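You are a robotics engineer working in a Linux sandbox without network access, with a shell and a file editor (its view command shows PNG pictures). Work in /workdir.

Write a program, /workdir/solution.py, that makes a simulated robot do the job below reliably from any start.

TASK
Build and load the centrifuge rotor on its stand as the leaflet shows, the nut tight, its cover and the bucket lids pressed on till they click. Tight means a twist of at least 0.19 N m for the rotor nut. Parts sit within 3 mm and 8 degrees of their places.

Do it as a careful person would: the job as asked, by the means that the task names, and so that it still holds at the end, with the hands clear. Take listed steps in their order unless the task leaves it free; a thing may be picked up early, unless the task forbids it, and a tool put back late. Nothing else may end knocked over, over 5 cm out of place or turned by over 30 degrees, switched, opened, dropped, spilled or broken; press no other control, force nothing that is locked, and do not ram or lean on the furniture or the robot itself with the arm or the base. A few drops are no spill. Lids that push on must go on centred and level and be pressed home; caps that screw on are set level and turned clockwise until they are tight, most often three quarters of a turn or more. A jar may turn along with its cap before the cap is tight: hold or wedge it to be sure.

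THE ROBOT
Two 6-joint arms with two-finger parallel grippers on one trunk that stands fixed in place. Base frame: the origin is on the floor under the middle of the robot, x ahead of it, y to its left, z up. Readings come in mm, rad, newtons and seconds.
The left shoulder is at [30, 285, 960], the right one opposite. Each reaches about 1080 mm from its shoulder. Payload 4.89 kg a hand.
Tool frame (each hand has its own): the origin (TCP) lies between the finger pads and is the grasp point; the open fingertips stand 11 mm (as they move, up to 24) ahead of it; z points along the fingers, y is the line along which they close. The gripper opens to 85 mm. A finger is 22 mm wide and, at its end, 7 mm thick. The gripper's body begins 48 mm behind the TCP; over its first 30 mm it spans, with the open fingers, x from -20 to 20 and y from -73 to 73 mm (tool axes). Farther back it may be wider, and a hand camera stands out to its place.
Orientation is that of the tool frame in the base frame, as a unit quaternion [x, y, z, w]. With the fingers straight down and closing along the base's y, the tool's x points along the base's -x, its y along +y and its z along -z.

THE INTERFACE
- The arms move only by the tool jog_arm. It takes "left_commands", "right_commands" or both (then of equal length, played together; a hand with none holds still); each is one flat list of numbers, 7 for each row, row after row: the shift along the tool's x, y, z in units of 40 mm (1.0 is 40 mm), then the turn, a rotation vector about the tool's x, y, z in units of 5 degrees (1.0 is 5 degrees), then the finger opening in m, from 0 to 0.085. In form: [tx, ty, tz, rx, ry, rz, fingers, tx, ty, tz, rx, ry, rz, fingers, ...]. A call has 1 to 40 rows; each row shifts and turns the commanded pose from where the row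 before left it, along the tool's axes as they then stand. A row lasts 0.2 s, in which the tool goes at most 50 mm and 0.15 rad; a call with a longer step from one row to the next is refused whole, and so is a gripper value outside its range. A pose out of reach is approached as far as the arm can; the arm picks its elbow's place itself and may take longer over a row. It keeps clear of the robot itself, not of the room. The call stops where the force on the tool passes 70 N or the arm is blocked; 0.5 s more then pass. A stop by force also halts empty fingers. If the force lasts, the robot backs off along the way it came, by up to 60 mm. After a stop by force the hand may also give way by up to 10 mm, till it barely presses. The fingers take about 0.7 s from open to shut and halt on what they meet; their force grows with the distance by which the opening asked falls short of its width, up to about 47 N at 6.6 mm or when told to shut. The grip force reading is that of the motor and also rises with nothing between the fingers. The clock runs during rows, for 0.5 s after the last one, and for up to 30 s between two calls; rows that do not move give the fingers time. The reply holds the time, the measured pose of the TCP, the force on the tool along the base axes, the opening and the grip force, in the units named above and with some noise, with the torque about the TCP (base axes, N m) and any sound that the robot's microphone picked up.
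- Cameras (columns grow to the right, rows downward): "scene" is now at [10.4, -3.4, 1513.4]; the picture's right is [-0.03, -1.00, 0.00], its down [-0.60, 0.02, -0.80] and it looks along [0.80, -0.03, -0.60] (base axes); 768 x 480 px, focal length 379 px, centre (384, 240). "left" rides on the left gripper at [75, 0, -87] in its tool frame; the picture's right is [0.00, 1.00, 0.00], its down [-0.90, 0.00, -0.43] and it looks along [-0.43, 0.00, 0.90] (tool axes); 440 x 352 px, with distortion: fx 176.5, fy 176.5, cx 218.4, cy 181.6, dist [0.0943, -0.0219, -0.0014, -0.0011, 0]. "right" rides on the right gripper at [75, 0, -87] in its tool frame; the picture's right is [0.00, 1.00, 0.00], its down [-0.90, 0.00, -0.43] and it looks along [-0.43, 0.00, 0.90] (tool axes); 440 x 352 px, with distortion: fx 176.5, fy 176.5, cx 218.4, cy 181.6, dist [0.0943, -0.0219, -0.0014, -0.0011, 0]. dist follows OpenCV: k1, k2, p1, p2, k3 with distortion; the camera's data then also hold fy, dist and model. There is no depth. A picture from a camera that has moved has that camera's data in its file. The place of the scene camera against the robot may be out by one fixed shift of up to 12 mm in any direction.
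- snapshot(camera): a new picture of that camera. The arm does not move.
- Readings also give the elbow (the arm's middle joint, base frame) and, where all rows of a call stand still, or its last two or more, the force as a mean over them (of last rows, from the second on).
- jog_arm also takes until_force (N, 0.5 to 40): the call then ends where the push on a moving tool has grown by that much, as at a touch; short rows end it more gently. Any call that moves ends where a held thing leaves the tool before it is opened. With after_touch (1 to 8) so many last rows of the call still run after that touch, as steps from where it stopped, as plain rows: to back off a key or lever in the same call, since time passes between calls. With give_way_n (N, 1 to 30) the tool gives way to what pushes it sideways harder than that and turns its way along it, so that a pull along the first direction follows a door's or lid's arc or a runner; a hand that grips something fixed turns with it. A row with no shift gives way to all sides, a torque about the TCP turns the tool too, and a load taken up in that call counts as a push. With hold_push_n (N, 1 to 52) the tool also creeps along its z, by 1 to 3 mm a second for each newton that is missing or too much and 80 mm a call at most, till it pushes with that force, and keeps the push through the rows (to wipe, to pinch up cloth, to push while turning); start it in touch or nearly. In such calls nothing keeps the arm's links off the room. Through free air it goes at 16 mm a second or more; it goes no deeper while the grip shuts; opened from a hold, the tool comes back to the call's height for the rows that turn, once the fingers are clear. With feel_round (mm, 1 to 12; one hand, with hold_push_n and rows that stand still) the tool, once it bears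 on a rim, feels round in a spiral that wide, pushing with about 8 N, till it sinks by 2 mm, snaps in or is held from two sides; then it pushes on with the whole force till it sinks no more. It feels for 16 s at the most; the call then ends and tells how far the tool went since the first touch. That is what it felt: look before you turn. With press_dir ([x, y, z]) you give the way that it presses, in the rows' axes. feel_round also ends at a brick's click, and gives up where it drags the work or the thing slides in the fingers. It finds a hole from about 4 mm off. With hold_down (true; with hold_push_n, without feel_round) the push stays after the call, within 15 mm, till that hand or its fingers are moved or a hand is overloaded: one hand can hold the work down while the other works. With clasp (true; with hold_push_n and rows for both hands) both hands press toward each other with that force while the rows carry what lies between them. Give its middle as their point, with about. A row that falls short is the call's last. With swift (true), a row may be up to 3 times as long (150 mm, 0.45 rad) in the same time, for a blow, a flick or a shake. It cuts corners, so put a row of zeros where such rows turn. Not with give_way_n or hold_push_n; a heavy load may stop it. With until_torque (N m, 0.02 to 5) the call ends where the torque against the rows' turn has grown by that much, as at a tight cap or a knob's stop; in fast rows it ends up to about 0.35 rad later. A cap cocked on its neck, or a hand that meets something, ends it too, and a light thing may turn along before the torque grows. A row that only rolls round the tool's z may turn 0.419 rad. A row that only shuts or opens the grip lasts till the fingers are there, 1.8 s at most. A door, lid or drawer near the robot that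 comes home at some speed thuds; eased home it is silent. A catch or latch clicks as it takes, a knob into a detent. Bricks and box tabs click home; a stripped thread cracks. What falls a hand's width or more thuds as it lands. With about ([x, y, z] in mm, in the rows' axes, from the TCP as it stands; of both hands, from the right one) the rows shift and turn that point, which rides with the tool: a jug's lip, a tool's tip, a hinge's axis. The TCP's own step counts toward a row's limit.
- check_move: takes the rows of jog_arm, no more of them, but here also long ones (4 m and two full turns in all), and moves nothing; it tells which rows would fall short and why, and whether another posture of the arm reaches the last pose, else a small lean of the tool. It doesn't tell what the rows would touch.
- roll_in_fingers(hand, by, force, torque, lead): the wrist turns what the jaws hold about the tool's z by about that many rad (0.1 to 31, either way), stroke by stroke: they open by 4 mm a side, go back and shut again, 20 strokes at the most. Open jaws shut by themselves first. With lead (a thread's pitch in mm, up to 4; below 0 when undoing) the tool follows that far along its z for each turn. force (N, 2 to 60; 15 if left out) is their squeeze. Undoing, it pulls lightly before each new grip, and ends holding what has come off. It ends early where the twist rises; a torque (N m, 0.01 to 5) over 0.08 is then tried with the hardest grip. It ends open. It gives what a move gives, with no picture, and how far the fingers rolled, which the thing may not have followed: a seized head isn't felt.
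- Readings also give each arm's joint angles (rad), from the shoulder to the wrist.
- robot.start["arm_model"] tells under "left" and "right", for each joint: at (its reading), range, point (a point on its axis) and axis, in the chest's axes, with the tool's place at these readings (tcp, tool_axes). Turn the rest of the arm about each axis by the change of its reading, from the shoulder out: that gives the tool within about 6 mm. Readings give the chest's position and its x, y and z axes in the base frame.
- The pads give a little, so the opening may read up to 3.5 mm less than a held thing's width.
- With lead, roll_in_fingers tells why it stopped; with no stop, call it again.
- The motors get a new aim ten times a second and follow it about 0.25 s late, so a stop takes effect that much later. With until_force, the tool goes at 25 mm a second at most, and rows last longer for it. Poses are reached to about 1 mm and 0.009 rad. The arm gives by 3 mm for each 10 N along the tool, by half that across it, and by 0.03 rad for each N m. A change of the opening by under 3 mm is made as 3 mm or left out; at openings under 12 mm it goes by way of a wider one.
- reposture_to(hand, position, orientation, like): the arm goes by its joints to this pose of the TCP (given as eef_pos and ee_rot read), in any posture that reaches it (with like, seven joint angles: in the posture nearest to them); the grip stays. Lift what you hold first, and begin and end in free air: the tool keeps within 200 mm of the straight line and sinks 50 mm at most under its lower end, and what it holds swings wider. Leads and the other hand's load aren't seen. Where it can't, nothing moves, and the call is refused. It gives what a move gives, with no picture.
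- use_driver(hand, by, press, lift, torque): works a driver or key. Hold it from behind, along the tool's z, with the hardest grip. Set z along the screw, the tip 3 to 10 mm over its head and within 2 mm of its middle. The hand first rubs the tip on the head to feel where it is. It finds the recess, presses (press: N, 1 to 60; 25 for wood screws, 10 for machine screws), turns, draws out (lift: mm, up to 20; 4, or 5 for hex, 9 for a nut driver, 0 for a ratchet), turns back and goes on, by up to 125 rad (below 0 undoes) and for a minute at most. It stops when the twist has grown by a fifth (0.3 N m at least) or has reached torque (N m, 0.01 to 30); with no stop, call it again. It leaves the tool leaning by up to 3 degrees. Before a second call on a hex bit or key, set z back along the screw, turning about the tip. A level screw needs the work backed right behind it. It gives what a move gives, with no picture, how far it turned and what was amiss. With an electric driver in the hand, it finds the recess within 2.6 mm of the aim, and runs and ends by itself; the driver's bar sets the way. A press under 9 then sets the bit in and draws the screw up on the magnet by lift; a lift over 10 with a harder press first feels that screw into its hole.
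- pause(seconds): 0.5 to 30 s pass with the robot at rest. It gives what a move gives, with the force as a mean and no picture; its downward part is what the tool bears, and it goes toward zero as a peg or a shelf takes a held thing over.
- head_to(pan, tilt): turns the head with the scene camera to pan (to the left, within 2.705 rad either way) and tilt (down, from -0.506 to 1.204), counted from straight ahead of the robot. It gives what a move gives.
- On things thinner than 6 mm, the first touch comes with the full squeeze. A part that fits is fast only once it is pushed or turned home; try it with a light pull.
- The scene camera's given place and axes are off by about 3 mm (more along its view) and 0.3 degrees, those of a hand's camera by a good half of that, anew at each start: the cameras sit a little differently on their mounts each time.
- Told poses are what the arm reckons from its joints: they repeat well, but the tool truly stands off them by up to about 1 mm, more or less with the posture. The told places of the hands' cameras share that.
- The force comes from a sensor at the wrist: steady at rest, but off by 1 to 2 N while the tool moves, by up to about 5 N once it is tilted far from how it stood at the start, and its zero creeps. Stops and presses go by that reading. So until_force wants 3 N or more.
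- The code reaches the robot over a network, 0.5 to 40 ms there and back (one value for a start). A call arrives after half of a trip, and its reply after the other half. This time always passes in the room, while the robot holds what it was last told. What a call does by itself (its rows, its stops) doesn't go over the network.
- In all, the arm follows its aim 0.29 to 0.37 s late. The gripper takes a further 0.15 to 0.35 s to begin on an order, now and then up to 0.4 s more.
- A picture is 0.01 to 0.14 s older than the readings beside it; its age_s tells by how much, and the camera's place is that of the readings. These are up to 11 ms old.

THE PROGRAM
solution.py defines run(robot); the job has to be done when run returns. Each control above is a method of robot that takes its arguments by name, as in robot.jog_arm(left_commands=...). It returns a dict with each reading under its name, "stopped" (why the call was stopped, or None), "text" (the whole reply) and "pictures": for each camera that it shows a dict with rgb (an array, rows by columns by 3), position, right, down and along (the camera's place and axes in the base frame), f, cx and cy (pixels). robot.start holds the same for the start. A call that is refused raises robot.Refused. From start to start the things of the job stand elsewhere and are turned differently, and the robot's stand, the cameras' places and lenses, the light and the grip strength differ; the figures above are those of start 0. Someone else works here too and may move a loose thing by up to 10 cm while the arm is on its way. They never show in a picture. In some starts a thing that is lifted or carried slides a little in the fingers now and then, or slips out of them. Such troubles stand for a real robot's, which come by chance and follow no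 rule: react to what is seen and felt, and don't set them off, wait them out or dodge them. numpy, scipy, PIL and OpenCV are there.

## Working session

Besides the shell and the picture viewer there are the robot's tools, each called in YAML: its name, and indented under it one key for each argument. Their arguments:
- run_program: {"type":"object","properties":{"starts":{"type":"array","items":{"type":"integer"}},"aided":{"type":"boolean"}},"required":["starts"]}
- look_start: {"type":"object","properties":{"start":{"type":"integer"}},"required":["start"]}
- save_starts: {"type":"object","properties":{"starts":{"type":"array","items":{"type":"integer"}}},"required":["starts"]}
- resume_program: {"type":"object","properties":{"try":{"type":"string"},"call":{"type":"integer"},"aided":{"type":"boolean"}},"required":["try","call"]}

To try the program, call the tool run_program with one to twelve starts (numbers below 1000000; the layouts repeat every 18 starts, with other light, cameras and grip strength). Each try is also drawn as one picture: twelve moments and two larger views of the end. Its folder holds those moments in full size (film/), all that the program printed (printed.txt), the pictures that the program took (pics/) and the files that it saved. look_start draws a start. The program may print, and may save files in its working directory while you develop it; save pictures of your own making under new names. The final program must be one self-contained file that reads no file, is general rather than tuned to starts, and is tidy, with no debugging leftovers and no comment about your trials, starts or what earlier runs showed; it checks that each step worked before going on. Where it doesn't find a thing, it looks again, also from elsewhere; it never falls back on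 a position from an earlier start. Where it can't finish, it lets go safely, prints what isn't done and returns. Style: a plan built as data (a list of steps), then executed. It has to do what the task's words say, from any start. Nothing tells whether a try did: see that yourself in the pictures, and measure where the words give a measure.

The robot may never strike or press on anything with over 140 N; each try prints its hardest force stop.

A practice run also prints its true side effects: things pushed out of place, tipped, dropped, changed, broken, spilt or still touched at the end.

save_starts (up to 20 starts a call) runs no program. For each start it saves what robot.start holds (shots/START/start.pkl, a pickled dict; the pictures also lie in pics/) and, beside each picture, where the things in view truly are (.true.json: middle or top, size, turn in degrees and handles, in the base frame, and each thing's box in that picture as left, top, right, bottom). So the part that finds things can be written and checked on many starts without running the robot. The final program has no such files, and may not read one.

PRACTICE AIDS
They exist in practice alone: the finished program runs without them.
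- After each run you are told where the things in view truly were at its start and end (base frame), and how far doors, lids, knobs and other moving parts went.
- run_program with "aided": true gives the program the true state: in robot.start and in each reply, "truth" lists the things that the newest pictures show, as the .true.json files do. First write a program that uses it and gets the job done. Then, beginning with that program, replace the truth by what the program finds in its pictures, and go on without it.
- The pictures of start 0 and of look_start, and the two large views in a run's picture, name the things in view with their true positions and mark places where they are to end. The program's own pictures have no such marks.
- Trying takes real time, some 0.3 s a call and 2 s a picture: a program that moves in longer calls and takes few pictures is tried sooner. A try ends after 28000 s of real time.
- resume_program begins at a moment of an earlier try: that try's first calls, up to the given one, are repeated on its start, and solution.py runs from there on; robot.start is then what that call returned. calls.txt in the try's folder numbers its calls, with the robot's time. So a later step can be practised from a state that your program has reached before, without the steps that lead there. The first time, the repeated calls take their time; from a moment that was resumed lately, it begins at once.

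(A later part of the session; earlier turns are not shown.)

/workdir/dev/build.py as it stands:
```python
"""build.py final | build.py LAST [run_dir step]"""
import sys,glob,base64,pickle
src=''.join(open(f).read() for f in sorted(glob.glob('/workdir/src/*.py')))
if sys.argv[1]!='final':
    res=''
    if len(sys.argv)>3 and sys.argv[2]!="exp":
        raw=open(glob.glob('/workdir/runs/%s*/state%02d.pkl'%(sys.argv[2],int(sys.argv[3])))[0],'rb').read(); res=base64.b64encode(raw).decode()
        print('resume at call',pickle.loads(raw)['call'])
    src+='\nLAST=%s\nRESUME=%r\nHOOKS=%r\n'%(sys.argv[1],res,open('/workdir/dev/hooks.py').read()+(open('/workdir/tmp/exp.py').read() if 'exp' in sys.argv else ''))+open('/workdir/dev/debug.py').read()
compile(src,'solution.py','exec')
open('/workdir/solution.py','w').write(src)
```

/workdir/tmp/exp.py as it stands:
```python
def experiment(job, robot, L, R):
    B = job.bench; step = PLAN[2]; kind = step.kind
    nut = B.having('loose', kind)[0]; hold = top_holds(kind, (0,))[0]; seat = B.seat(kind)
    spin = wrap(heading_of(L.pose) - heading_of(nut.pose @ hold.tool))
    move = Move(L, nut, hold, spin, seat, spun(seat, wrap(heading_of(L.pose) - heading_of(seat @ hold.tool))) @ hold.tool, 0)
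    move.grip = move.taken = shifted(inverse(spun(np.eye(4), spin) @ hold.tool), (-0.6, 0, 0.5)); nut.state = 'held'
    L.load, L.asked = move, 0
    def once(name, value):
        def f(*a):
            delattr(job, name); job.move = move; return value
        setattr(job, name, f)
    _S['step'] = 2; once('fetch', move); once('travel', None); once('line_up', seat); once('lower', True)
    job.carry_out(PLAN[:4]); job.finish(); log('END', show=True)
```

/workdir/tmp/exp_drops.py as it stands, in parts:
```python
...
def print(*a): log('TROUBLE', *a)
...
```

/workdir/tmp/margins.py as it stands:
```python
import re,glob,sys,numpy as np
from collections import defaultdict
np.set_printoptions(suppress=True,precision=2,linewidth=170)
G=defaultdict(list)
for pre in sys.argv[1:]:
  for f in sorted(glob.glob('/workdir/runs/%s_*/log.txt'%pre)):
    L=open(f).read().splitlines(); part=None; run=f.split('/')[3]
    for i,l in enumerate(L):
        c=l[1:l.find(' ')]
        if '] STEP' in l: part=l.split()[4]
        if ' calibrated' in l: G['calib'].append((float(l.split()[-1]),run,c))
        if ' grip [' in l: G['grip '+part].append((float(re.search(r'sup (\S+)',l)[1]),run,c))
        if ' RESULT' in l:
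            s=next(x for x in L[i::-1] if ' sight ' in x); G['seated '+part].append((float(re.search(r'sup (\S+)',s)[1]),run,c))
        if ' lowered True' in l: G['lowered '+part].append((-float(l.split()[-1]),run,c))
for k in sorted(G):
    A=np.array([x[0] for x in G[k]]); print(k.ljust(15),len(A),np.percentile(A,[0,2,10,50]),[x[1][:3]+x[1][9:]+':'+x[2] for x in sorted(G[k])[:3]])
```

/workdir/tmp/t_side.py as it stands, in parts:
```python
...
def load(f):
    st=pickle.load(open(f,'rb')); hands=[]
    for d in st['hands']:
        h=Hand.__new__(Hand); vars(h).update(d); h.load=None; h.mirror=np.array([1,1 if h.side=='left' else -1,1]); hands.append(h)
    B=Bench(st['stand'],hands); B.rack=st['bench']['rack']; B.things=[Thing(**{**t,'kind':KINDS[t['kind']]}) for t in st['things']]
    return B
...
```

```bash
cd /workdir && cat src/50_bench.py
```

```text
# ----------------------------------------------------------------- the bench

def spins(kind, at):
    """The turns about a part's axis at which it can be gripped."""
    if 45 < tilt_of(at) < 135:
        return [half + roll for half in (0, 180) for roll in (0, -10, 10, -18, 18)]
    return range(0, 360, 90 if kind.shape is ROTOR else 10)


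def best(moves):
    return max(moves, key=lambda move: move.merit, default=None)


class Bench:
    """What is known about where the stand and the parts are, and how the hands can get at them."""

    def __init__(self, stand, hands):
        self.stand, self.hands = stand, hands
        self.things = []
        self.rack = np.zeros((0, 4))  # posts for the parts of the rack that have been emptied
        self.failures = []            # tool poses at which something went wrong
        self.given_up = []            # things that could not be got at, and may not be parts at all
        self.upset = set()            # the kinds of which a part may have fallen over

    def having(self, state, kind=None):
        return [thing for thing in self.things if thing.state == state and kind in (None, thing.kind)]

    def missing(self, kind):
        return kind.count > sum(thing.kind is kind and thing.state != "unsure" for thing in self.things)

    def forget(self, *things):
        self.things = [thing for thing in self.things if thing not in things]

    @contextmanager
    def supposing(self, thing):
        """Reckons with a thing for a while."""
        self.things.append(thing)
        try:
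            yield
        finally:
            self.forget(thing)

    def below(self, place):
        return np.array([place[0], place[1], self.stand[2, 3]])

    def fitted(self, name, near):
        return min(self.having("fitted", KINDS[name]), key=lambda t: norm(t.place - near[:3, 3]))

    def seat(self, kind, fork=None):
        """Where a part belongs: on the spindle, or in the fork that points this many quarter turns round."""
        if fork is None:
            return self.stand @ pose(UP * kind.seat)
        rotor = self.fitted("rotor", self.stand)
        yaw = yaw_of(self.stand) + 90 * fork
        yaw += wrap(yaw_of(rotor.pose) - yaw, 90)
        seat = upright(self.below(rotor.place), yaw) @ pose((FORK_RADIUS, 0, kind.seat))
        if kind.onto:
            seat[:2, 3] = self.fitted(kind.onto, seat).place[:2]
        return seat

    def built(self, but=None):
        """The shapes and poses of the stand and of what is on it."""
        return [(STAND, self.stand)] + [(t.kind.shape, t.pose) for t in self.having("fitted") if t is not but]

    def posts(self, but=(), wider=0):
        """All obstacles but these things, with loose things taken as `wider` than they are."""
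        rows = [posts_at(self.stand, STAND_POSTS + LEAFLET_POSTS), self.rack]
        rows += [thing.posts for thing in self.having("fitted") if thing not in but]
        rows += [thing.posts + [0, 0, 0, wider] for thing in self.having("loose") if thing not in but]
        return np.vstack(rows)

    def rise_for(self, hand, tool):
        """How far a hand at this pose has to rise, or may sink, to pass over all things with what it holds."""
        outline = gripper(round(hand.asked or hand.opening)).surface
        if hand.load:
            outline = np.vstack([outline, apply(hand.load.grip, hand.load.thing.kind.shape.surface)])
        posts = np.vstack([self.posts(wider=0 if hand.load else 30), [*self.stand[:3, 3], 2000]])
        return max(rise_over(apply(tool, outline), posts, CARRY_GAP), rise_over(hand.posture(tool)[1], posts, WRIST_RADIUS))

    # ---- reading pictures

    def sight(self, view, focus=None):
        """Fits the stand, the rotor and one more fitted thing to a view, and notes how they sit.

        Tells by how much the whole seems shifted in this view, and how well the last of them fitted.
        """
        things = [t for t in self.having("fitted") if t.kind.shape is ROTOR and t is not focus] + [focus] * bool(focus)
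        views = [view.behind(self.built()[1:])] + [view.behind(self.built(but=thing)) for thing in things]
        spread = [1.5, 1.5, 1]
        for thing in things:
            spread += [0.3, 0.3, 0.3, 2] if thing.kind.shape is ROTOR else [1.5, 1.5, 0.3, 1e-3]

        def poses(v):
            return [spun(shifted(t.pose, own[:3]), own[3]) for t, own in zip(things, v[3:].reshape(-1, 4))]

        def layout(v):
            shapes = [STAND] + [thing.kind.seated for thing in things]
            return [(part, view.pose, shape, shifted(at, v[:3]))
                    for part, shape, at in zip(views, shapes, [self.stand] + poses(v))]

        fit = fit_edges(layout, spread, (4, 3, 2, 1.5))
        for thing, at in zip(things, poses(fit.values)):
            if thing.kind.shape is ROTOR:
                at[:3, 3] = thing.place
            thing.pose = at
        return fit.values[:3], fit.support(slice(-1, None))

    def take_in(self, view, centre, half, expected=None):
        """Notes the loose parts that a view shows around a place on the bench, and returns them."""
        wanted = {kind: kind.count - len(self.having("fitted", kind) + self.having("held", kind)) for kind in KINDS.values()}
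        beside, upon = view.without(self.built()), view.behind(self.built())
        sightings = []
        for kind in filter(wanted.get, wanted):
            found = find_parts(beside, kind, centre, half) + (find_fallen(beside, kind, centre, half) if kind in self.upset else [])
            found = [sighting for sighting in found if self.in_the_open(kind.middle(sighting.pose))]
            if kind in self.upset and self.missing(kind) and norm(centre - self.stand[:3, 3]) < half:
                found += self.parts_on_stand(upon, kind)
            sightings += [((1 if is_standing(s.pose) else 0.9) * s.weight, kind, s) for s in found]
        if expected:
            sightings += [((1.5 if expected.studied else 1) * sighting.weight, expected.kind, sighting)
                          for sighting in find_near(upon, expected.kind, expected.pose)]
        covered, seen = np.zeros_like(view.free), []
        for _, kind, sighting in sorted(sightings, key=lambda entry: -entry[0]):
            mask = view.mask(kind.bare, sighting.pose)
            if wanted[kind] and (mask & covered).sum() <= 0.5 * mask.sum():
                wanted[kind] -= 1
                covered |= mask
                seen.append(self.note(kind, sighting))
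        return seen

    def parts_on_stand(self, view, kind):
        """Parts that have fallen against the stand's plate, onto it, or onto the rotor."""
        tone = kind.colour[0]
        alike = [t for t in self.having("fitted")[1:] if tone in ("dark", "blue", t.kind.colour[0])]
        view = view.without([(thing.kind.shape, thing.pose) for thing in alike])
        for level, nearest, farthest in STAND_LEVELS:
            area = (view, kind, self.stand[:3, 3] + UP * level, 170)
            leaning = find_leaning(*area) if kind.height > 40 else ()
            for sighting in (*find_parts(*area), *find_fallen(*area), *leaning):
                if nearest < np.abs(kind.middle(inverse(self.stand) @ sighting.pose)[:2]).max() < farthest:
                    yield sighting

    def in_the_open(self, place):
        """Whether a place is off the stand and short of the leaflet, whose drawings look like parts."""
        ahead, aside, _ = apply(inverse(self.stand), place)
        return ahead < (215 if abs(aside) < 350 else 260) and max(abs(ahead), abs(aside)) > 80

    def note(self, kind, sighting):
        seen = Thing(kind, sighting.pose, "unsure")
        known = self.having("loose", kind) + self.having("unsure", kind)
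        thing = min(known, key=lambda t: norm(t.middle - seen.middle), default=None)
        if thing is None or norm(thing.middle - seen.middle) > 28:
            thing = seen
            self.things.append(thing)
        if kind.period and thing.stands and seen.stands:
            seen.pose = spun(seen.pose, kind.period * round((yaw_of(thing.pose) - yaw_of(seen.pose)) / kind.period))
        if sighting.weight >= 0.85 * thing.weight:
            thing.studied &= norm(thing.middle - seen.middle) < 6 and norm(turn_between(thing.pose, seen.pose)) < 12
            thing.pose, thing.weight, thing.support = seen.pose, sighting.weight, sighting.support
        if sighting.sure and not any(t.kind is kind and norm(t.middle - seen.middle) < 28 for t in self.given_up):
            thing.state = "loose"
        return thing

    # ---- planning

    def merit(self, hand, tool, opening, lift, posts, flattest=64, most_awry=125):
        """How good a tool pose is, if the arm can reach it from above and touches nothing there."""
        slack, joints = hand.posture(tool)
        awry = abs(wrap(heading_of(tool) - hand.bearing(tool[:3, 3])))
        across = (self.stand[1, 3] - tool[1, 3]) * hand.mirror[1]
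        if min(slack, hand.slack(shifted(tool, UP * lift))) < 4 or lean_of(tool) > flattest or awry > most_awry or across > 260:
            return None
        if min(apply(tool, gripper(opening).corners)[:, 2].min(), joints[:, 2].min() - WRIST_RADIUS) < self.stand[2, 3] + 1:
            return None
        near = posts[np.linalg.norm(posts[:, :2] - tool[:2, 3], axis=1) - posts[:, 3] < 190]
        room = min(clearance(joints, posts) - WRIST_RADIUS, clearance(apply(tool, gripper(opening).surface), near))
        if room < 2:
            return None
        failed = sum(norm((tool - other)[:2, 3]) < 25 and norm(turn_between(tool, other)) < 20 for other in self.failures)
        return min(room, 12) + min(slack, 20) / 5 - lean_of(tool) / 8 - awry / 15 - 1.5 * hand.parked - 6 * failed

    def reaches(self, hand, thing, hold, at, lift):
        """The spins with which a hand can hold a thing at a pose, each with its merit."""
        posts = self.posts(but=[thing])
        merits = {spin: self.merit(hand, spun(at, spin) @ hold.tool, hold.opening, lift, posts)
                  for spin in spins(thing.kind, at)}
        return {spin: merit for spin, merit in merits.items() if merit is not None}

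    def moves(self, thing, holds, goals, entry=0.0, period=0, short=0):
        """The best way for each hand and hold to bring a thing to each of these goals."""
        for hand, hold in itertools.product(self.hands, holds):
            takings = self.reaches(hand, thing, hold, thing.pose, thing.kind.lift)
            for goal in goals if takings else ():
                settings = self.reaches(hand, thing, hold, shifted(goal, UP * short), entry + HOVER - short)
                pairs = [(a + b, first, second) for first, a in takings.items() for second, b in settings.items()
                         if not period or (second - first) % period == 0]
                if pairs:
                    merit, first, second = max(pairs)
                    merit += 10 * thing.support - norm(goal[:3, 3] - thing.place) / 100
                    yield Move(hand, thing, hold, first, goal, spun(goal, second) @ hold.tool, merit)

    def moves_to_seat(self, thing, seat):
        kind = thing.kind
        holds = top_holds(kind, kind.leans) if thing.stands or not kind.period else []
        return self.moves(thing, holds, [seat], kind.entry, kind.period, max(kind.short, 0))

    def free_spots(self, thing):
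        """A few clear places on the bench, none far from a thing."""
        places = apply(self.stand, grid((105, 35), (560, 35), (0, 1)) - [70, 0, 0])
        room = distances(places, self.posts(but=[thing]))[0].min(1)
        cost = np.linalg.norm(places - thing.middle, axis=1) - 5 * room.clip(0, 110)
        spots = []
        for place in places[np.argsort(cost)]:
            if len(spots) < 6 and all(norm(place - other) > 90 for other in spots):
                spots.append(place)
        return spots

    def move_aside(self, thing, seat=None, away_from=()):
        """A move to a free spot from which a thing gets on toward the seat."""
        kind, posts = thing.kind, self.posts(but=[thing])
        spots = [spot for spot in self.free_spots(thing) if all(norm(spot - other.middle) > 130 for other in away_from)]
        standing = [upright(spot) for spot in spots if not kind.raised]
        lying = [kind.resting(spot, tilt, yaw) for spot in spots for tilt in kind.tilts[:1] for yaw in range(0, 360, 45)]
        for goals in (standing, lying):
            goals = [goal for goal in goals if clearance(apply(goal, kind.shape.surface), posts) > 20]
            for move in sorted(self.moves(thing, all_holds(kind), goals), key=lambda m: -m.merit)[:40]:
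                if seat is None or self.gets_on(thing, move.goal, seat):
                    return move
        return None

    def gets_on(self, thing, at, seat):
        """Whether a thing, if it were at this pose, could be taken to the seat or be stood up."""
        was, thing.pose = thing.pose, at
        upright_there = [] if thing.stands or thing.kind.raised else [upright(self.below(thing.middle))]
        gets = any(self.moves_to_seat(thing, seat)) or any(self.moves(thing, all_holds(thing.kind), upright_there))
        thing.pose = was
        return gets

    def next_move(self, kind, seat):
        """The move that gets a part of this kind on toward the seat; a fallen one comes first."""
        things = self.having("loose", kind)
        for group in ([t for t in things if not t.stands], [t for t in things if t.stands]):
            move = best(move for thing in group for move in self.moves_to_seat(thing, seat))
            for thing in group:
                move = move or self.move_aside(thing, seat)
            if move:
                return move
        return None

    def make_room(self, kind):
        """A move that takes a neighbour away from the parts of this kind."""
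        things = self.having("loose", kind)
        apart = {other: min(norm(other.middle - thing.middle) for thing in things) for other in self.having("loose")
                 if things and other.kind is not kind and not other.racked}
        moves = (self.move_aside(other, away_from=things) for other in sorted(apart, key=apart.get) if apart[other] < 110)
        return next(filter(None, moves), None)

    def is_stuck(self, thing):
        """Whether a thing leans on the stand's plate, or has been tried in vain where it is."""
        return thing.mishaps >= 2 or clearance(thing.points, posts_at(self.stand, STAND_POSTS)) < -2

    def is_under_loose_rotor(self, thing):
        """Whether a thing lies by the spindle, with the rotor on it and not yet screwed down."""
        on_spindle = self.having("fitted", KINDS["rotor"]) and not self.having("fitted", KINDS["nut"])
        return bool(on_spindle) and norm((thing.middle - self.stand[:3, 3])[:2]) < 110

    def under_rotor(self, points, posts):
        """The clearance of points from these posts, and from the rotor, under which they may pass."""
        roofs = [clearance(points[points[:, 2] > rotor.place[2] - 2], rotor.posts) for rotor in self.having("fitted", KINDS["rotor"])]
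        return min([clearance(points, posts), *roofs])

    def ways_out(self, thing, posts):
        """The shifts that slide a thing well on toward a free spot, the best first."""
        spots, solid = np.array(self.free_spots(thing)), self.posts(but=[thing])
        tight = min(self.under_rotor(thing.points, posts), 2) - 1

        def cost(shift):
            place = (thing.middle + shift)[None]
            return np.linalg.norm((spots - place)[:, :2], axis=1).min() - 2 * min(distances(place, solid)[0].min(), 90)

        shifts = []
        for way in circle(1, 0, 16):
            free = itertools.takewhile(lambda by: self.under_rotor(thing.points + way * by, posts) >= tight, range(10, 131, 10))
            shifts += [way * by for by in free if by in (50, 80, 130)]
        return sorted((shift for shift in shifts if cost(shift) < cost(0) - 30), key=cost)

    def shove_merit(self, shove, solid, hollow):
        path, worst = shove.path, math.inf
        inner = (tool for a, b in zip(path, path[1:]) for tool in between(a, b, 30, 90))
        for tool in itertools.chain(path[1:3], inner):
            merit = self.merit(shove.hand, tool, 0, 0, hollow, 75, 165)
            if merit is None or self.under_rotor(apply(tool, gripper(0).surface), hollow[:0]) < 2:
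                return None
            worst = min(worst, merit)
        return None if None in [self.merit(shove.hand, path[k], 0, 0, solid, 75, 165) for k in (0, 3)] else worst

    def shove_for(self, thing):
        """A way to slide a thing further into the open."""
        solid, hollow = self.posts(but=[thing]), self.posts(but=[thing, *self.having("fitted", KINDS["rotor"])])
        for shift in [] if thing.racked else self.ways_out(thing, hollow):
            shoves = [Shove(hand, start, shift, presses) for start, presses in shove_starts(thing, shift) for hand in self.hands]
            merits = {shove: self.shove_merit(shove, solid, hollow) for shove in shoves}
            shoves = [shove for shove in shoves if merits[shove] is not None]
            if shoves:
                return max(shoves, key=merits.get)
        return None

    def viewpoints(self, thing, headings, leans):
        """Merit, hand and tool pose for each clear, close look at a thing."""
        posts = self.posts(but=[thing])
        target = thing.middle + UP * 15 * thing.stands
        for hand, heading, lean, distance in itertools.product(self.hands, headings, leans, (165, 200, 240)):
            tool = viewpoint(target, distance, heading, lean)
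            merit = self.merit(hand, tool, OPEN, 0, self.posts(wider=10))
            ray = np.linspace(target, apply(tool, CAMERA_IN_TOOL), 30)
            if merit is not None:
                yield merit + min(clearance(ray, posts), 15) - distance / 15, hand, tool
```

```bash
cd /workdir && python3 dev/build.py 20 && cat dev/debug.py dev/hooks.py | head -150; cat dev/nudges.py; ls old runs | tail -40
```

```text
# ---- development harness (never part of the final program)
import os, pickle, base64, traceback, re as _re, time as _time
np.set_printoptions(suppress=True, precision=2, linewidth=200)
_print = print
def print(*a): log('TROUBLE', *a, show=True)
_LOG = open('log.txt', 'w')
_S = dict(call=0, clock=0.0, truth={}, views=0)
def log(*a, show=False):
    t = '[%d %.0fs] ' % (_S['call'], _S['clock']) + ' '.join(('%.2f' % x) if isinstance(x, float) else str(x) for x in a)
    _LOG.write(t + '\n'); _LOG.flush()
    if show: _print(t)
class _Robot:
    def __init__(s, r): s.r = r; s.start = r.start; s.Refused = r.Refused; s.last = None
    def __getattr__(s, name):
        f = getattr(s.r, name)
        def call(**k):
            rep = f(**k); _S['call'] += 1; s.last = rep
            _S['clock'] = rep.get('clock', _S['clock'])
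            if rep.get('truth'): _S['truth'] = rep['truth']
            if name != 'snapshot':
                side = k.get('hand') or ('right' if 'right_commands' in k else 'left')
                opts = {a: (np.round(b, 2).tolist() if isinstance(b, (list, float)) else b) for a, b in k.items() if 'commands' not in a}
                n = len(k.get(side + '_commands', [])) // 7
                extra = [l for l in rep['text'].split('\n') if not _re.match(r'(clock|left_|right_|chest|head pan|truth|\w+ joints allow)', l) and l.strip()]
                log('   ', name, side[0], n, opts, np.array(rep[side + '_eef_pos']), 'F', np.array(rep[side + '_wrist_force']), 'T', np.array(rep[side + '_wrist_torque']),
                    'o', rep[side + '_opening'], '|', _re.sub(r'; the commanded pose now lies.*?got', '', ' '.join(extra))[:400])
            return rep
        return call
def _wrap(cls, name, after):
    f = getattr(cls, name)
    def g(self, *a, **k):
        r = f(self, *a, **k); after(self, r, *a, **k); return r
    setattr(cls, name, g)
def _pose(m): return '%s yaw %.1f tilt %.1f' % (m[:3, 3], yaw_of(m), tilt_of(m))
_NAMES = {'rotor': 'centrifuge rotor', 'washer': 'clamp washer', 'nut': 'rotor nut', 'cover': 'nut cover', 'bucket': 'rotor bucket', 'sleeve': 'tube sleeve', 'tube': 'crude oil tube', 'lid': 'bucket lid'}
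def _true(kind, at):
    ts = [t for t in _S['truth'] or [] if t['name'] == _NAMES[kind.name]]
    if not ts: return ''
    c = apply(at, [0, 0, kind.height / 2])
    t = min(ts, key=lambda t: norm(c - t['centre']))
    return 'true-est %s dyaw %.1f tilt %s' % (t['centre'] - c, wrap(t['yaw'] - yaw_of(at), kind.period) if kind.period else 0, t['tilt'])
_recover = Job.recover
def _rec(job):
    k = len(job.bench.having('fitted'))
    if k != _S.get('step') and k < 20:
        _S['step'] = k; log('STEP', k, PLAN[k].part, PLAN[k].fork)
        if job.move is None and not os.path.exists('state%02d.pkl' % k): pickle.dump({**_state(job), 'step': k}, open('state%02d.pkl' % k, 'wb'))
    _recover(job)
Job.recover = _rec
exec(HOOKS)
def run(robot):
    robot = _Robot(robot)
    first = 0
    if RESUME:
        st = pickle.loads(base64.b64decode(RESUME)); first = st['step']; _S['call'] = st['call']
        job = _restore(robot, st)
        _S['job'] = job
    else:
        job = _S['job'] = Job(robot)
    try:
        if 'experiment' in globals():
            for h in job.hands: h.read(robot.start)
            return experiment(job, robot, *job.hands)
        if not RESUME:
            job.get_ready()
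            log('stand', _pose(job.bench.stand), [(t.kind.name, t.place[:2].round().tolist(), round(t.support, 2)) for t in job.bench.things])
        job.carry_out(PLAN[:LAST])
        pickle.dump({**_state(job), 'step': LAST}, open('state%02d.pkl' % LAST, 'wb'))
        if LAST == 20: job.finish()
        log('END', show=True)
    except Exception as e:
        log('FAILED', _S.get('step'), repr(e), show=True); log(traceback.format_exc())
def _state(job):
    return dict(stand=job.bench.stand, things=[{**vars(t), 'kind': t.kind.name} for t in job.bench.things],
                hands=[{k: v for k, v in vars(h).items() if k not in ('robot', 'load', 'clicks')} for h in job.hands],
                job={k: v for k, v in vars(job).items() if k not in ('robot', 'hands', 'bench', 'clicks', 'move', 'doubtful')},
                bench={**{k: v for k, v in vars(job.bench).items() if k not in ('things', 'hands')}, 'upset': [k.name for k in job.bench.upset], 'given_up': []}, call=_S['call'])
def _restore(robot, st):
    job = Job.__new__(Job); job.robot = robot; job.hands = []; job.clicks = []; job.lost_at = job.move = job.doubtful = None; vars(job).update(st['job'])
    for d in st['hands']:
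        h = Hand.__new__(Hand); vars(h).update(d); h.robot = robot; h.load = None; h.clicks = job.clicks
        h.mirror = np.array([1, 1 if h.side == 'left' else -1, 1]); job.hands.append(h)
    job.bench = Bench(st['stand'], job.hands); vars(job.bench).update(st['bench']); job.bench.upset = {KINDS[n] for n in job.bench.upset}
    job.bench.things = [Thing(**{**t, 'kind': KINDS[t['kind']]}) for t in st['things']]
    return job
def _look(self, v):
    p = self.robot.last['pictures'][self.side]; job = _S['job']
    pickle.dump(dict(picture=dict(p), tool=self.pose, mount=self.mount, opening=self.opening, side=self.side, grip=self.load and self.load.grip,
                     load=self.load and self.load.thing.kind.name, truth=self.robot.last.get('truth'), stand=job.bench.stand,
                     things=[(t.kind.name, t.pose, t.state) for t in job.bench.things]), open('v%04d.pkl' % _S['call'], 'wb'))
    log('  look', self.side)
_wrap(Hand, 'look', _look)
def _move(g):
    return g and '%s %s at %s tilt %.0f: h%.0f l%.0f -> %s tilt %.0f h%.0f l%.0f merit %.1f' % (g.hand.side, g.thing.kind.name, g.thing.middle.round(), tilt_of(g.thing.pose),
        heading_of(g.taking), lean_of(g.taking), g.goal[:3, 3].round(), tilt_of(g.goal), heading_of(g.setting), lean_of(g.setting), g.merit)
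_wrap(Bench, 'next_move', lambda s, g, *a: log(' choose', _move(g)))
_wrap(Job, 'check_grip', lambda s, f, h, v, **k: log(' grip', (h.load.grip - inverse(h.load.hold.tool))[:3, 3], 'tilt %.1f' % (tilt_of(h.load.hold.tool @ h.load.grip)), 'sup', f.support, f.count, _true(h.load.thing.kind, h.pose @ h.load.grip)))
_wrap(Bench, 'sight', lambda s, r, v, f=None, *a: log(' sight', r[0], 'sup', r[1], 'rotor', [round(wrap(yaw_of(t.pose), 90), 1) for t in s.having('fitted', KINDS['rotor'])], f and (f.kind.name, f.place - s.stand[:3, 3], _true(f.kind, shifted(f.pose, r[0])))))
_wrap(Job, 'lower', lambda s, r, h, seat: log(' lowered', r, float(s.height_over(h, seat))))
_wrap(Bench, 'take_in', lambda s, r, *a, **k: log(' seen', [(t.kind.name, t.middle[:2].round(1).tolist(), round(tilt_of(t.pose)), round(t.support, 2), round(t.weight, 1), _true(t.kind, t.pose)[9:]) for t in r]))
_wrap(Job, 'search', lambda s, r, kind: log(' SURVEY', [(t.state[0], t.middle[:2].round().tolist(), round(tilt_of(t.pose)), round(t.support, 2), round(t.weight, 1)) for t in s.bench.things if t.kind is kind and t.state != 'fitted'], 'missing', s.bench.missing(kind)))
_wrap(Job, 'study', lambda s, r, t: log(' studied', t.state, t.middle.round(), round(tilt_of(t.pose)), t.support, _true(t.kind, t.pose)))
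_wrap(Bench, 'make_room', lambda s, g, *a: log(' choose ROOM', _move(g)))
def _result(s, r, step):
    seat = s.bench.seat(KINDS[step.part], step.fork)
    ts = [t for t in _S['truth'] if t['name'] == _NAMES[step.part] and norm(seat[:2, 3] - t['centre'][:2]) < 20]
    log(' RESULT', step.part, step.fork, [(t['centre'][:2], t['foot_top_z'], t['yaw'], t['tilt']) for t in ts])
_wrap(Job, 'fit', _result)
_cal = calibrate
def calibrate(*a):
    r = _cal(*a); log(' calibrated', r[0][:3, 3], _pose(r[1]), 'sup', r[2]); return r
_wrap(Bench, 'shove_for', lambda s, g, t: log(' choose SHOVE', t.kind.name, (t.middle - s.stand[:3, 3]).round(), round(tilt_of(t.pose)), g and (g.hand.side, g.presses, round(heading_of(g.start)), round(lean_of(g.start)), g.shift.round())))
"""nudges.py RUNS: standing parts whose true place changed by 1.5 mm or more between two sightings on the bench"""
import sys,glob,pickle,re,numpy as np
Z={'centrifuge rotor':916,'clamp washer':903,'rotor nut':910.5,'nut cover':906.5,'rotor bucket':939,'tube sleeve':923,'crude oil tube':956.5,'bucket lid':924}
for pre in sys.argv[1:]:
  for d in sorted(glob.glob('/workdir/runs/%s_*'%pre)):
    L=open(d+'/log.txt').read().splitlines()
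    steps=[(int(l[1:l.find(' ')]),l.split()[4]) for l in L if '] STEP' in l]
    tr=[(int(l[1:l.find(' ')]),l.split('TROUBLE')[1].strip()) for l in L if 'TROUBLE' in l]
    known=[]; out=[]
    for f in sorted(glob.glob(d+'/v*.pkl')):
        call=int(f[-8:-4])
        for t in pickle.load(open(f,'rb'))['truth'] or []:
            if t['name'] not in Z or abs(t['centre'][2]-Z[t['name']])>1.6 or t['tilt']>4: continue
            c=np.array(t['centre'][:2]); same=[k for k in known if k[0]==t['name']]
            k=min(same,key=lambda k:np.linalg.norm(k[1]-c),default=None)
            if k is None or np.linalg.norm(k[1]-c)>27: known.append([t['name'],c,call]); continue
            e=np.linalg.norm(k[1]-c)
            if e>=1.5: out.append('%s %.0fmm calls %d-%d (%s)%s'%(t['name'].split()[-1],e,k[2],call,[s for c0,s in steps if c0<=call][-1] if steps and steps[0][0]<=call else '-',[x[1][-28:] for x in tr if k[2]-12<=x[0]<=call+3] or ''))
            k[1],k[2]=c,call
    if out: print(d.split('/')[-1],'; '.join(out))
041_start56
041_start57
041_start58
041_start59
042_start46
043_start41
044_start40
045_start40
046_start41
047_start49
047_start51
047_start54
047_start58
048_start50
048_start52
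048_start57
049_start112
049_start113
049_start114
049_start115
049_start116
049_start117
049_start118
049_start119
049_start120
049_start121
049_start122
049_start123
050_start112
051_start112
052_start112
053_start112
054_start112
055_start112
056_start112
057_start112
058_start112
059_start112
060_start112
061_start112
```

run_program:
  starts: [29,52,55,112,59,41]
  aided: true

```text
start 29: the program ran to its end; ended at 1493 s after 562 calls; force stops 0; side effects: none; picture: runs/062_start29/film.png
truly, at the start (base frame, mm): centrifuge rotor middle [705.0, 308.0, 916.0], turned -104.0 degrees; clamp washer middle [644.0, 88.0, 903.0], turned -87.0 degrees; rotor bucket middle [871.0, -99.0, 939.0], turned -72.0 degrees; tube sleeve middle [692.0, -36.0, 923.0], turned -71.0 degrees; crude oil tube middle [891.0, 369.0, 956.0], turned -101.0 degrees; rotor bucket middle [879.0, -215.0, 939.0], turned -115.0 degrees; tube sleeve middle [660.0, -189.0, 923.0], turned -56.0 degrees; crude oil tube middle [881.0, 314.0, 956.0], turned -101.0 degrees; rotor bucket middle [991.0, -262.0, 939.0], turned -82.0 degrees; tube sleeve middle [879.0, -295.0, 923.0], turned -66.0 degrees; crude oil tube middle [871.0, 259.0, 956.0], turned -101.0 degrees; rotor bucket middle [1002.0, -359.0, 939.0], turned -136.0 degrees; tube sleeve middle [776.0, -321.0, 923.0], turned -89.0 degrees; crude oil tube middle [860.0, 204.0, 956.0], turned -101.0 degrees; rotor nut middle [720.0, 164.0, 910.0], turned -121.0 degrees; nut cover middle [671.0, 25.0, 906.0], turned -103.0 degrees
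truly, at the end (base frame, mm): centrifuge rotor middle [820.0, 50.0, 982.0], turned -89.0 degrees; clamp washer middle [820.0, 50.0, 1001.0], turned -86.0 degrees; rotor bucket middle [886.0, 52.0, 961.0], turned -179.0 degrees; crude oil tube middle [756.0, 49.0, 979.0], turned -131.0 degrees; rotor bucket middle [819.0, 117.0, 961.0], turned -89.0 degrees; rotor bucket middle [820.0, -16.0, 961.0], turned -90.0 degrees; tube sleeve middle [820.0, -16.0, 985.0], turned -47.0 degrees; crude oil tube middle [819.0, -16.0, 979.0], turned -120.0 degrees; rotor bucket middle [755.0, 49.0, 961.0], turned -179.0 degrees; tube sleeve middle [755.0, 48.0, 985.0], turned -63.0 degrees; rotor nut middle [820.0, 50.0, 1015.0], turned 39.0 degrees; nut cover middle [820.0, 50.0, 1025.0], turned -93.0 degrees; bucket lid middle [819.0, 117.0, 1014.0], turned -103.0 degrees; bucket lid middle [886.0, 52.0, 1014.0], turned -60.0 degrees; bucket lid middle [820.0, -16.0, 1014.0], turned -30.0 degrees; bucket lid middle [755.0, 49.0, 1014.0], turned -52.0 degrees
[96 257s] TROUBLE nut: it has slipped out of the fingers
[115 312s] TROUBLE nut: it has slipped out of the fingers
[148 397s] TROUBLE nut: the nut is not as it was
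[210 688s] TROUBLE bucket for fork 0: it has slipped out of the fingers
[562 1493s] END

start 52: the program ran to its end; ended at 1160 s after 455 calls; force stops 0; side effects: none; picture: runs/062_start52/film.png
truly, at the start (base frame, mm): centrifuge rotor middle [740.0, 271.0, 916.0], turned -83.0 degrees; clamp washer middle [654.0, 72.0, 903.0], turned -85.0 degrees; rotor bucket middle [860.0, -139.0, 939.0], turned -120.0 degrees; tube sleeve middle [781.0, -83.0, 923.0], turned -85.0 degrees; crude oil tube middle [886.0, 365.0, 956.0], turned -79.0 degrees; rotor bucket middle [951.0, -201.0, 939.0], turned -82.0 degrees; tube sleeve middle [757.0, -203.0, 923.0], turned -74.0 degrees; crude oil tube middle [897.0, 310.0, 956.0], turned -79.0 degrees; rotor bucket middle [883.0, -291.0, 939.0], turned -81.0 degrees; tube sleeve middle [747.0, -272.0, 923.0], turned -114.0 degrees; crude oil tube middle [907.0, 255.0, 956.0], turned -79.0 degrees; rotor bucket middle [978.0, -315.0, 939.0], turned -125.0 degrees; tube sleeve middle [767.0, -366.0, 923.0], turned -107.0 degrees; crude oil tube middle [918.0, 200.0, 956.0], turned -79.0 degrees; rotor nut middle [684.0, -1.0, 910.0], turned -111.0 degrees; nut cover middle [610.0, -64.0, 906.0], turned -94.0 degrees
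truly, at the end (base frame, mm): centrifuge rotor middle [820.0, 50.0, 982.0], turned -90.0 degrees; clamp washer middle [820.0, 50.0, 1001.0], turned -85.0 degrees; rotor bucket middle [887.0, 49.0, 961.0], turned 180.0 degrees; crude oil tube middle [753.0, 50.0, 979.0], turned -109.0 degrees; rotor bucket middle [820.0, -15.0, 961.0], turned -90.0 degrees; tube sleeve middle [821.0, -15.0, 985.0], turned -74.0 degrees; rotor bucket middle [753.0, 50.0, 961.0], turned 0.0 degrees; tube sleeve middle [753.0, 50.0, 985.0], turned -93.0 degrees; crude oil tube middle [821.0, -15.0, 979.0], turned -99.0 degrees; rotor bucket middle [821.0, 117.0, 961.0], turned -90.0 degrees; rotor nut middle [820.0, 50.0, 1015.0], turned -110.0 degrees; nut cover middle [820.0, 50.0, 1025.0], turned -83.0 degrees; bucket lid middle [887.0, 49.0, 1014.0], turned -51.0 degrees; bucket lid middle [821.0, 117.0, 1014.0], turned -98.0 degrees; bucket lid middle [820.0, -15.0, 1014.0], turned -42.0 degrees; bucket lid middle [753.0, 50.0, 1014.0], turned -72.0 degrees
[455 1160s] END

start 55: the program ran to its end; ended at 1123 s after 444 calls; force stops 0; side effects: none; picture: runs/062_start55/film.png
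truly, at the start (base frame, mm): centrifuge rotor middle [665.0, 289.0, 916.0], turned -86.0 degrees; clamp washer middle [606.0, 89.0, 903.0], turned -59.0 degrees; rotor bucket middle [880.0, -78.0, 939.0], turned -86.0 degrees; tube sleeve middle [822.0, -144.0, 923.0], turned -68.0 degrees; crude oil tube middle [847.0, 357.0, 956.0], turned -73.0 degrees; rotor bucket middle [877.0, -214.0, 939.0], turned -91.0 degrees; tube sleeve middle [791.0, -206.0, 923.0], turned -90.0 degrees; crude oil tube middle [863.0, 303.0, 956.0], turned -73.0 degrees; rotor bucket middle [973.0, -292.0, 939.0], turned -92.0 degrees; tube sleeve middle [825.0, -284.0, 923.0], turned -83.0 degrees; crude oil tube middle [879.0, 250.0, 956.0], turned -73.0 degrees; rotor bucket middle [929.0, -365.0, 939.0], turned -101.0 degrees; tube sleeve middle [827.0, -428.0, 923.0], turned -93.0 degrees; crude oil tube middle [896.0, 196.0, 956.0], turned -73.0 degrees; rotor nut middle [696.0, 68.0, 910.0], turned -68.0 degrees; nut cover middle [583.0, 10.0, 906.0], turned -92.0 degrees
truly, at the end (base frame, mm): centrifuge rotor middle [820.0, 50.0, 982.0], turned -90.0 degrees; clamp washer middle [820.0, 50.0, 1001.0], turned -34.0 degrees; rotor bucket middle [886.0, 50.0, 961.0], turned 0.0 degrees; crude oil tube middle [752.0, 51.0, 979.0], turned -104.0 degrees; rotor bucket middle [821.0, 117.0, 961.0], turned -90.0 degrees; crude oil tube middle [820.0, -17.0, 979.0], turned -84.0 degrees; rotor bucket middle [753.0, 51.0, 961.0], turned 0.0 degrees; tube sleeve middle [820.0, -17.0, 985.0], turned -62.0 degrees; rotor bucket middle [819.0, -17.0, 961.0], turned -90.0 degrees; tube sleeve middle [753.0, 51.0, 985.0], turned -70.0 degrees; rotor nut middle [820.0, 50.0, 1015.0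], turned -67.0 degrees; nut cover middle [820.0, 50.0, 1025.0], turned -81.0 degrees; bucket lid middle [886.0, 50.0, 1014.0], turned -39.0 degrees; bucket lid middle [821.0, 117.0, 1014.0], turned -84.0 degrees; bucket lid middle [819.0, -17.0, 1014.0], turned -61.0 degrees; bucket lid middle [753.0, 51.0, 1014.0], turned -98.0 degrees
[53 132s] TROUBLE washer: it has slipped out of the fingers
[444 1123s] END

start 112: the program ran to its end; ended at 1078 s after 425 calls; force stops 0; side effects: none; picture: runs/062_start112/film.png
truly, at the start (base frame, mm): centrifuge rotor middle [717.0, 296.0, 916.0], turned -92.0 degrees; clamp washer middle [745.0, 174.0, 903.0], turned -119.0 degrees; rotor bucket middle [865.0, -117.0, 939.0], turned -62.0 degrees; tube sleeve middle [780.0, -129.0, 923.0], turned -84.0 degrees; crude oil tube middle [941.0, 349.0, 956.0], turned -116.0 degrees; rotor bucket middle [883.0, -206.0, 939.0], turned -88.0 degrees; tube sleeve middle [773.0, -228.0, 923.0], turned -57.0 degrees; crude oil tube middle [917.0, 298.0, 956.0], turned -116.0 degrees; rotor bucket middle [884.0, -290.0, 939.0], turned -90.0 degrees; tube sleeve middle [771.0, -299.0, 923.0], turned -103.0 degrees; crude oil tube middle [893.0, 248.0, 956.0], turned -116.0 degrees; rotor bucket middle [891.0, -426.0, 939.0], turned -93.0 degrees; tube sleeve middle [796.0, -375.0, 923.0], turned -111.0 degrees; crude oil tube middle [869.0, 197.0, 956.0], turned -116.0 degrees; rotor nut middle [638.0, 44.0, 910.0], turned -111.0 degrees; nut cover middle [703.0, 50.0, 906.0], turned -77.0 degrees
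truly, at the end (base frame, mm): centrifuge rotor middle [820.0, 50.0, 982.0], turned -90.0 degrees; clamp washer middle [820.0, 50.0, 1001.0], turned -118.0 degrees; rotor bucket middle [886.0, 51.0, 961.0], turned 0.0 degrees; crude oil tube middle [754.0, 52.0, 979.0], turned -146.0 degrees; rotor bucket middle [821.0, 116.0, 961.0], turned -90.0 degrees; crude oil tube middle [819.0, -15.0, 979.0], turned -166.0 degrees; rotor bucket middle [820.0, -15.0, 961.0], turned -90.0 degrees; tube sleeve middle [820.0, -15.0, 985.0], turned -84.0 degrees; rotor bucket middle [755.0, 51.0, 961.0], turned 0.0 degrees; tube sleeve middle [754.0, 51.0, 985.0], turned -79.0 degrees; rotor nut middle [820.0, 50.0, 1015.0], turned -95.0 degrees; nut cover middle [820.0, 50.0, 1025.0], turned -98.0 degrees; bucket lid middle [886.0, 51.0, 1014.0], turned -80.0 degrees; bucket lid middle [821.0, 116.0, 1014.0], turned -109.0 degrees; bucket lid middle [820.0, -15.0, 1014.0], turned -64.0 degrees; bucket lid middle [755.0, 51.0, 1014.0], turned -88.0 degrees
[425 1078s] END

start 59: the program ran to its end; ended at 1139 s after 450 calls; force stops 0; side effects: none; picture: runs/062_start59/film.png
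truly, at the start (base frame, mm): centrifuge rotor middle [692.0, 346.0, 916.0], turned -95.0 degrees; clamp washer middle [596.0, 53.0, 903.0], turned -58.0 degrees; rotor bucket middle [894.0, -113.0, 939.0], turned -107.0 degrees; tube sleeve middle [761.0, -115.0, 923.0], turned -55.0 degrees; crude oil tube middle [901.0, 452.0, 956.0], turned -112.0 degrees; rotor bucket middle [859.0, -224.0, 939.0], turned -102.0 degrees; tube sleeve middle [750.0, -224.0, 923.0], turned -105.0 degrees; crude oil tube middle [881.0, 399.0, 956.0], turned -112.0 degrees; rotor bucket middle [963.0, -206.0, 939.0], turned -117.0 degrees; tube sleeve middle [760.0, -300.0, 923.0], turned -77.0 degrees; crude oil tube middle [860.0, 347.0, 956.0], turned -112.0 degrees; rotor bucket middle [969.0, -393.0, 939.0], turned -94.0 degrees; tube sleeve middle [766.0, -394.0, 923.0], turned -122.0 degrees; crude oil tube middle [840.0, 295.0, 956.0], turned -112.0 degrees; rotor nut middle [672.0, 179.0, 910.0], turned -62.0 degrees; nut cover middle [628.0, -41.0, 906.0], turned -58.0 degrees
truly, at the end (base frame, mm): centrifuge rotor middle [820.0, 50.0, 982.0], turned -91.0 degrees; clamp washer middle [820.0, 50.0, 1001.0], turned -52.0 degrees; rotor bucket middle [887.0, 50.0, 961.0], turned 179.0 degrees; crude oil tube middle [753.0, 52.0, 979.0], turned -142.0 degrees; rotor bucket middle [819.0, -16.0, 961.0], turned -91.0 degrees; tube sleeve middle [819.0, -17.0, 985.0], turned -94.0 degrees; rotor bucket middle [821.0, 117.0, 961.0], turned -90.0 degrees; crude oil tube middle [819.0, -17.0, 979.0], turned -132.0 degrees; rotor bucket middle [754.0, 51.0, 961.0], turned -1.0 degrees; tube sleeve middle [753.0, 51.0, 985.0], turned -94.0 degrees; rotor nut middle [820.0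, 50.0, 1015.0], turned 173.0 degrees; nut cover middle [820.0, 50.0, 1025.0], turned -48.0 degrees; bucket lid middle [821.0, 117.0, 1014.0], turned -63.0 degrees; bucket lid middle [887.0, 50.0, 1014.0], turned -58.0 degrees; bucket lid middle [819.0, -16.0, 1014.0], turned -118.0 degrees; bucket lid middle [754.0, 51.0, 1014.0], turned -78.0 degrees
[450 1139s] END

start 41: the program ran to its end; ended at 1099 s after 427 calls; force stops 0; side effects: none; picture: runs/062_start41/film.png
truly, at the start (base frame, mm): centrifuge rotor middle [692.0, 346.0, 916.0], turned -95.0 degrees; clamp washer middle [596.0, 53.0, 903.0], turned -58.0 degrees; rotor bucket middle [894.0, -113.0, 939.0], turned -107.0 degrees; tube sleeve middle [761.0, -116.0, 923.0], turned -55.0 degrees; crude oil tube middle [901.0, 451.0, 956.0], turned -112.0 degrees; rotor bucket middle [859.0, -224.0, 939.0], turned -102.0 degrees; tube sleeve middle [749.0, -224.0, 923.0], turned -105.0 degrees; crude oil tube middle [881.0, 399.0, 956.0], turned -112.0 degrees; rotor bucket middle [963.0, -207.0, 939.0], turned -117.0 degrees; tube sleeve middle [760.0, -301.0, 923.0], turned -77.0 degrees; crude oil tube middle [860.0, 347.0, 956.0], turned -112.0 degrees; rotor bucket middle [969.0, -394.0, 939.0], turned -94.0 degrees; tube sleeve middle [766.0, -394.0, 923.0], turned -122.0 degrees; crude oil tube middle [840.0, 295.0, 956.0], turned -112.0 degrees; rotor nut middle [672.0, 179.0, 910.0], turned -62.0 degrees; nut cover middle [627.0, -41.0, 906.0], turned -58.0 degrees
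truly, at the end (base frame, mm): centrifuge rotor middle [820.0, 50.0, 982.0], turned -91.0 degrees; clamp washer middle [820.0, 50.0, 1001.0], turned -53.0 degrees; rotor bucket middle [886.0, 50.0, 961.0], turned 179.0 degrees; crude oil tube middle [753.0, 52.0, 979.0], turned -142.0 degrees; rotor bucket middle [819.0, -15.0, 961.0], turned -91.0 degrees; tube sleeve middle [819.0, -15.0, 985.0], turned -93.0 degrees; rotor bucket middle [821.0, 116.0, 961.0], turned -91.0 degrees; crude oil tube middle [818.0, -14.0, 979.0], turned -132.0 degrees; rotor bucket middle [754.0, 51.0, 961.0], turned -1.0 degrees; tube sleeve middle [753.0, 52.0, 985.0], turned -94.0 degrees; rotor nut middle [820.0, 50.0, 1015.0], turned -72.0 degrees; nut cover middle [820.0, 50.0, 1025.0], turned -48.0 degrees; bucket lid middle [886.0, 50.0, 1014.0], turned -54.0 degrees; bucket lid middle [821.0, 116.0, 1014.0], turned -71.0 degrees; bucket lid middle [819.0, -15.0, 1014.0], turned -108.0 degrees; bucket lid middle [754.0, 51.0, 1014.0], turned -90.0 degrees
[185 571s] TROUBLE sleeve for fork 0: the sleeve is not where it was
[427 1099s] END
```

```bash
cd /workdir; python3 dev/nudges.py 062; python3 tmp/margins.py 062; for d in runs/062_*; do echo $d; python3 - <<EOF
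import pickle,collections
st=pickle.load(open('$d/state00.pkl','rb'))
print(collections.Counter((t['kind'],t['state']) for t in st['things']), st['call'])
EOF
done
```

```text
calib           12 [0.93 0.93 0.93 0.94] ['06241:21', '06252:21', '06255:21']
grip bucket     51 [0.61 0.65 0.69 0.94] ['062112:157', '06259:175', '06241:157']
grip cover      18 [0.8  0.83 0.93 1.  ] ['06252:116', '06255:108', '06241:90']
grip lid        48 [0.62 0.63 0.68 0.77] ['06229:495', '06241:359', '06252:387']
grip nut        22 [0.6  0.61 0.64 0.71] ['06255:86', '062112:69', '06252:90']
grip rotor      12 [0.59 0.59 0.59 0.67] ['06252:53', '06255:37', '06252:51']
grip sleeve     48 [0.59 0.65 0.73 0.81] ['06252:265', '06241:246', '06229:385']
grip tube       49 [0.6  0.88 0.92 1.  ] ['06252:280', '062112:312', '06252:299']
grip washer     13 [0.75 0.8  0.95 1.  ] ['06252:73', '06241:53', '06252:71']
lowered bucket  24 [-7.87 -7.76 -7.53 -6.86] ['06252:148', '062112:160', '06252:166']
lowered cover   6 [-2.56 -2.54 -2.47 -2.08] ['062112:96', '06259:110', '06229:186']
lowered lid     24 [-8.32 -5.59 -2.24 -1.43] ['06241:414', '062112:360', '062112:334']
lowered nut     6 [-8.96 -8.86 -8.44 -7.87] ['06259:90', '06255:91', '06252:97']
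lowered rotor   6 [-10.02  -9.92  -9.52  -8.79] ['062112:42', '06241:40', '06255:40']
lowered sleeve  24 [-7.17 -7.17 -7.12 -6.38] ['062112:212', '06255:260', '06241:233']
lowered tube    24 [-3.44 -2.74 -1.65 -0.77] ['06229:458', '06255:317', '062112:317']
lowered washer  6 [-1.22 -1.2  -1.12 -0.6 ] ['06241:56', '06255:75', '062112:58']
seated bucket   24 [0.57 0.59 0.68 0.81] ['06259:200', '06252:187', '062112:163']
seated cover    6 [0.93 0.93 0.94 0.98] ['06241:105', '06252:131', '062112:108']
seated lid      24 [0.67 0.69 0.74 0.8 ] ['06252:377', '06241:348', '062112:423']
seated nut      6 [0.61 0.61 0.63 0.77] ['06252:104', '06255:98', '06241:79']
seated rotor    6 [0.74 0.74 0.77 0.81] ['06252:61', '062112:45', '06229:71']
seated sleeve   24 [0.93 0.93 0.94 0.99] ['06241:252', '062112:232', '062112:248']
seated tube     24 [0.93 0.95 0.98 1.  ] ['062112:320', '06241:270', '06252:344']
seated washer   6 [0.79 0.8  0.82 0.94] ['06255:78', '06259:76', '062112:61']
runs/062_start112
Counter({('sleeve', 'loose'): 4, ('bucket', 'loose'): 4, ('lid', 'loose'): 4, ('tube', 'loose'): 4, ('nut', 'unsure'): 1, ('nut', 'loose'): 1, ('cover', 'loose'): 1, ('rotor', 'loose'): 1, ('washer', 'loose'): 1}) 27
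runs/062_start29
Counter({('sleeve', 'loose'): 4, ('bucket', 'loose'): 4, ('tube', 'loose'): 4, ('lid', 'loose'): 3, ('nut', 'unsure'): 1, ('washer', 'loose'): 1, ('lid', 'unsure'): 1, ('cover', 'loose'): 1, ('rotor', 'loose'): 1, ('nut', 'loose'): 1, ('washer', 'unsure'): 1}) 54
runs/062_start41
Counter({('sleeve', 'loose'): 4, ('bucket', 'loose'): 4, ('lid', 'loose'): 4, ('tube', 'loose'): 4, ('washer', 'unsure'): 1, ('washer', 'loose'): 1, ('cover', 'loose'): 1, ('rotor', 'loose'): 1, ('nut', 'loose'): 1}) 27
runs/062_start52
Counter({('sleeve', 'loose'): 4, ('bucket', 'loose'): 4, ('lid', 'loose'): 4, ('tube', 'loose'): 4, ('nut', 'loose'): 1, ('washer', 'loose'): 1, ('cover', 'loose'): 1, ('rotor', 'loose'): 1, ('cover', 'unsure'): 1, ('washer', 'unsure'): 1}) 42
runs/062_start55
Counter({('sleeve', 'loose'): 4, ('bucket', 'loose'): 4, ('lid', 'loose'): 4, ('tube', 'loose'): 4, ('nut', 'unsure'): 1, ('nut', 'loose'): 1, ('cover', 'loose'): 1, ('washer', 'loose'): 1, ('rotor', 'loose'): 1, ('bucket', 'unsure'): 1}) 27
runs/062_start59
Counter({('sleeve', 'loose'): 4, ('bucket', 'loose'): 4, ('lid', 'loose'): 4, ('tube', 'loose'): 4, ('washer', 'unsure'): 1, ('washer', 'loose'): 1, ('cover', 'loose'): 1, ('rotor', 'loose'): 1, ('nut', 'loose'): 1, ('nut', 'unsure'): 1}) 42
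```

```bash
cd /workdir && cat dev/lg.sh; bash dev/lg.sh 062_start29 80 215 | cut -c1-260 | grep -v "^\[[0-9]* [0-9]*s\]     " | head -120
```

```text
#!/bin/bash
# lg.sh run [from-step [to-step]] : the log without free-air moves
f=$(ls -d /workdir/runs/$1*|head -1)/log.txt
awk -v a="${2:-0}" -v b="${3:-99}" '/\] STEP /{s=$4} s!=""&&s>=a&&s<=b' $f | grep -v '^ \|Traceback\|  look \| seen \|jog_arm . [0-9]* {} .*| *$' | sed 's/array//g; s/true-est/te/; s/np.float64//g; s/stopped in row \([0-9]*\) ([a-z]* hand): the force on the tool changed by as much as was asked/touch@\1/g; s/ T \[[^]]*\]//; s/, .press_dir.: \[[^]]*\]//; s/  */ /g' | cut -c1-${W:-190}
```

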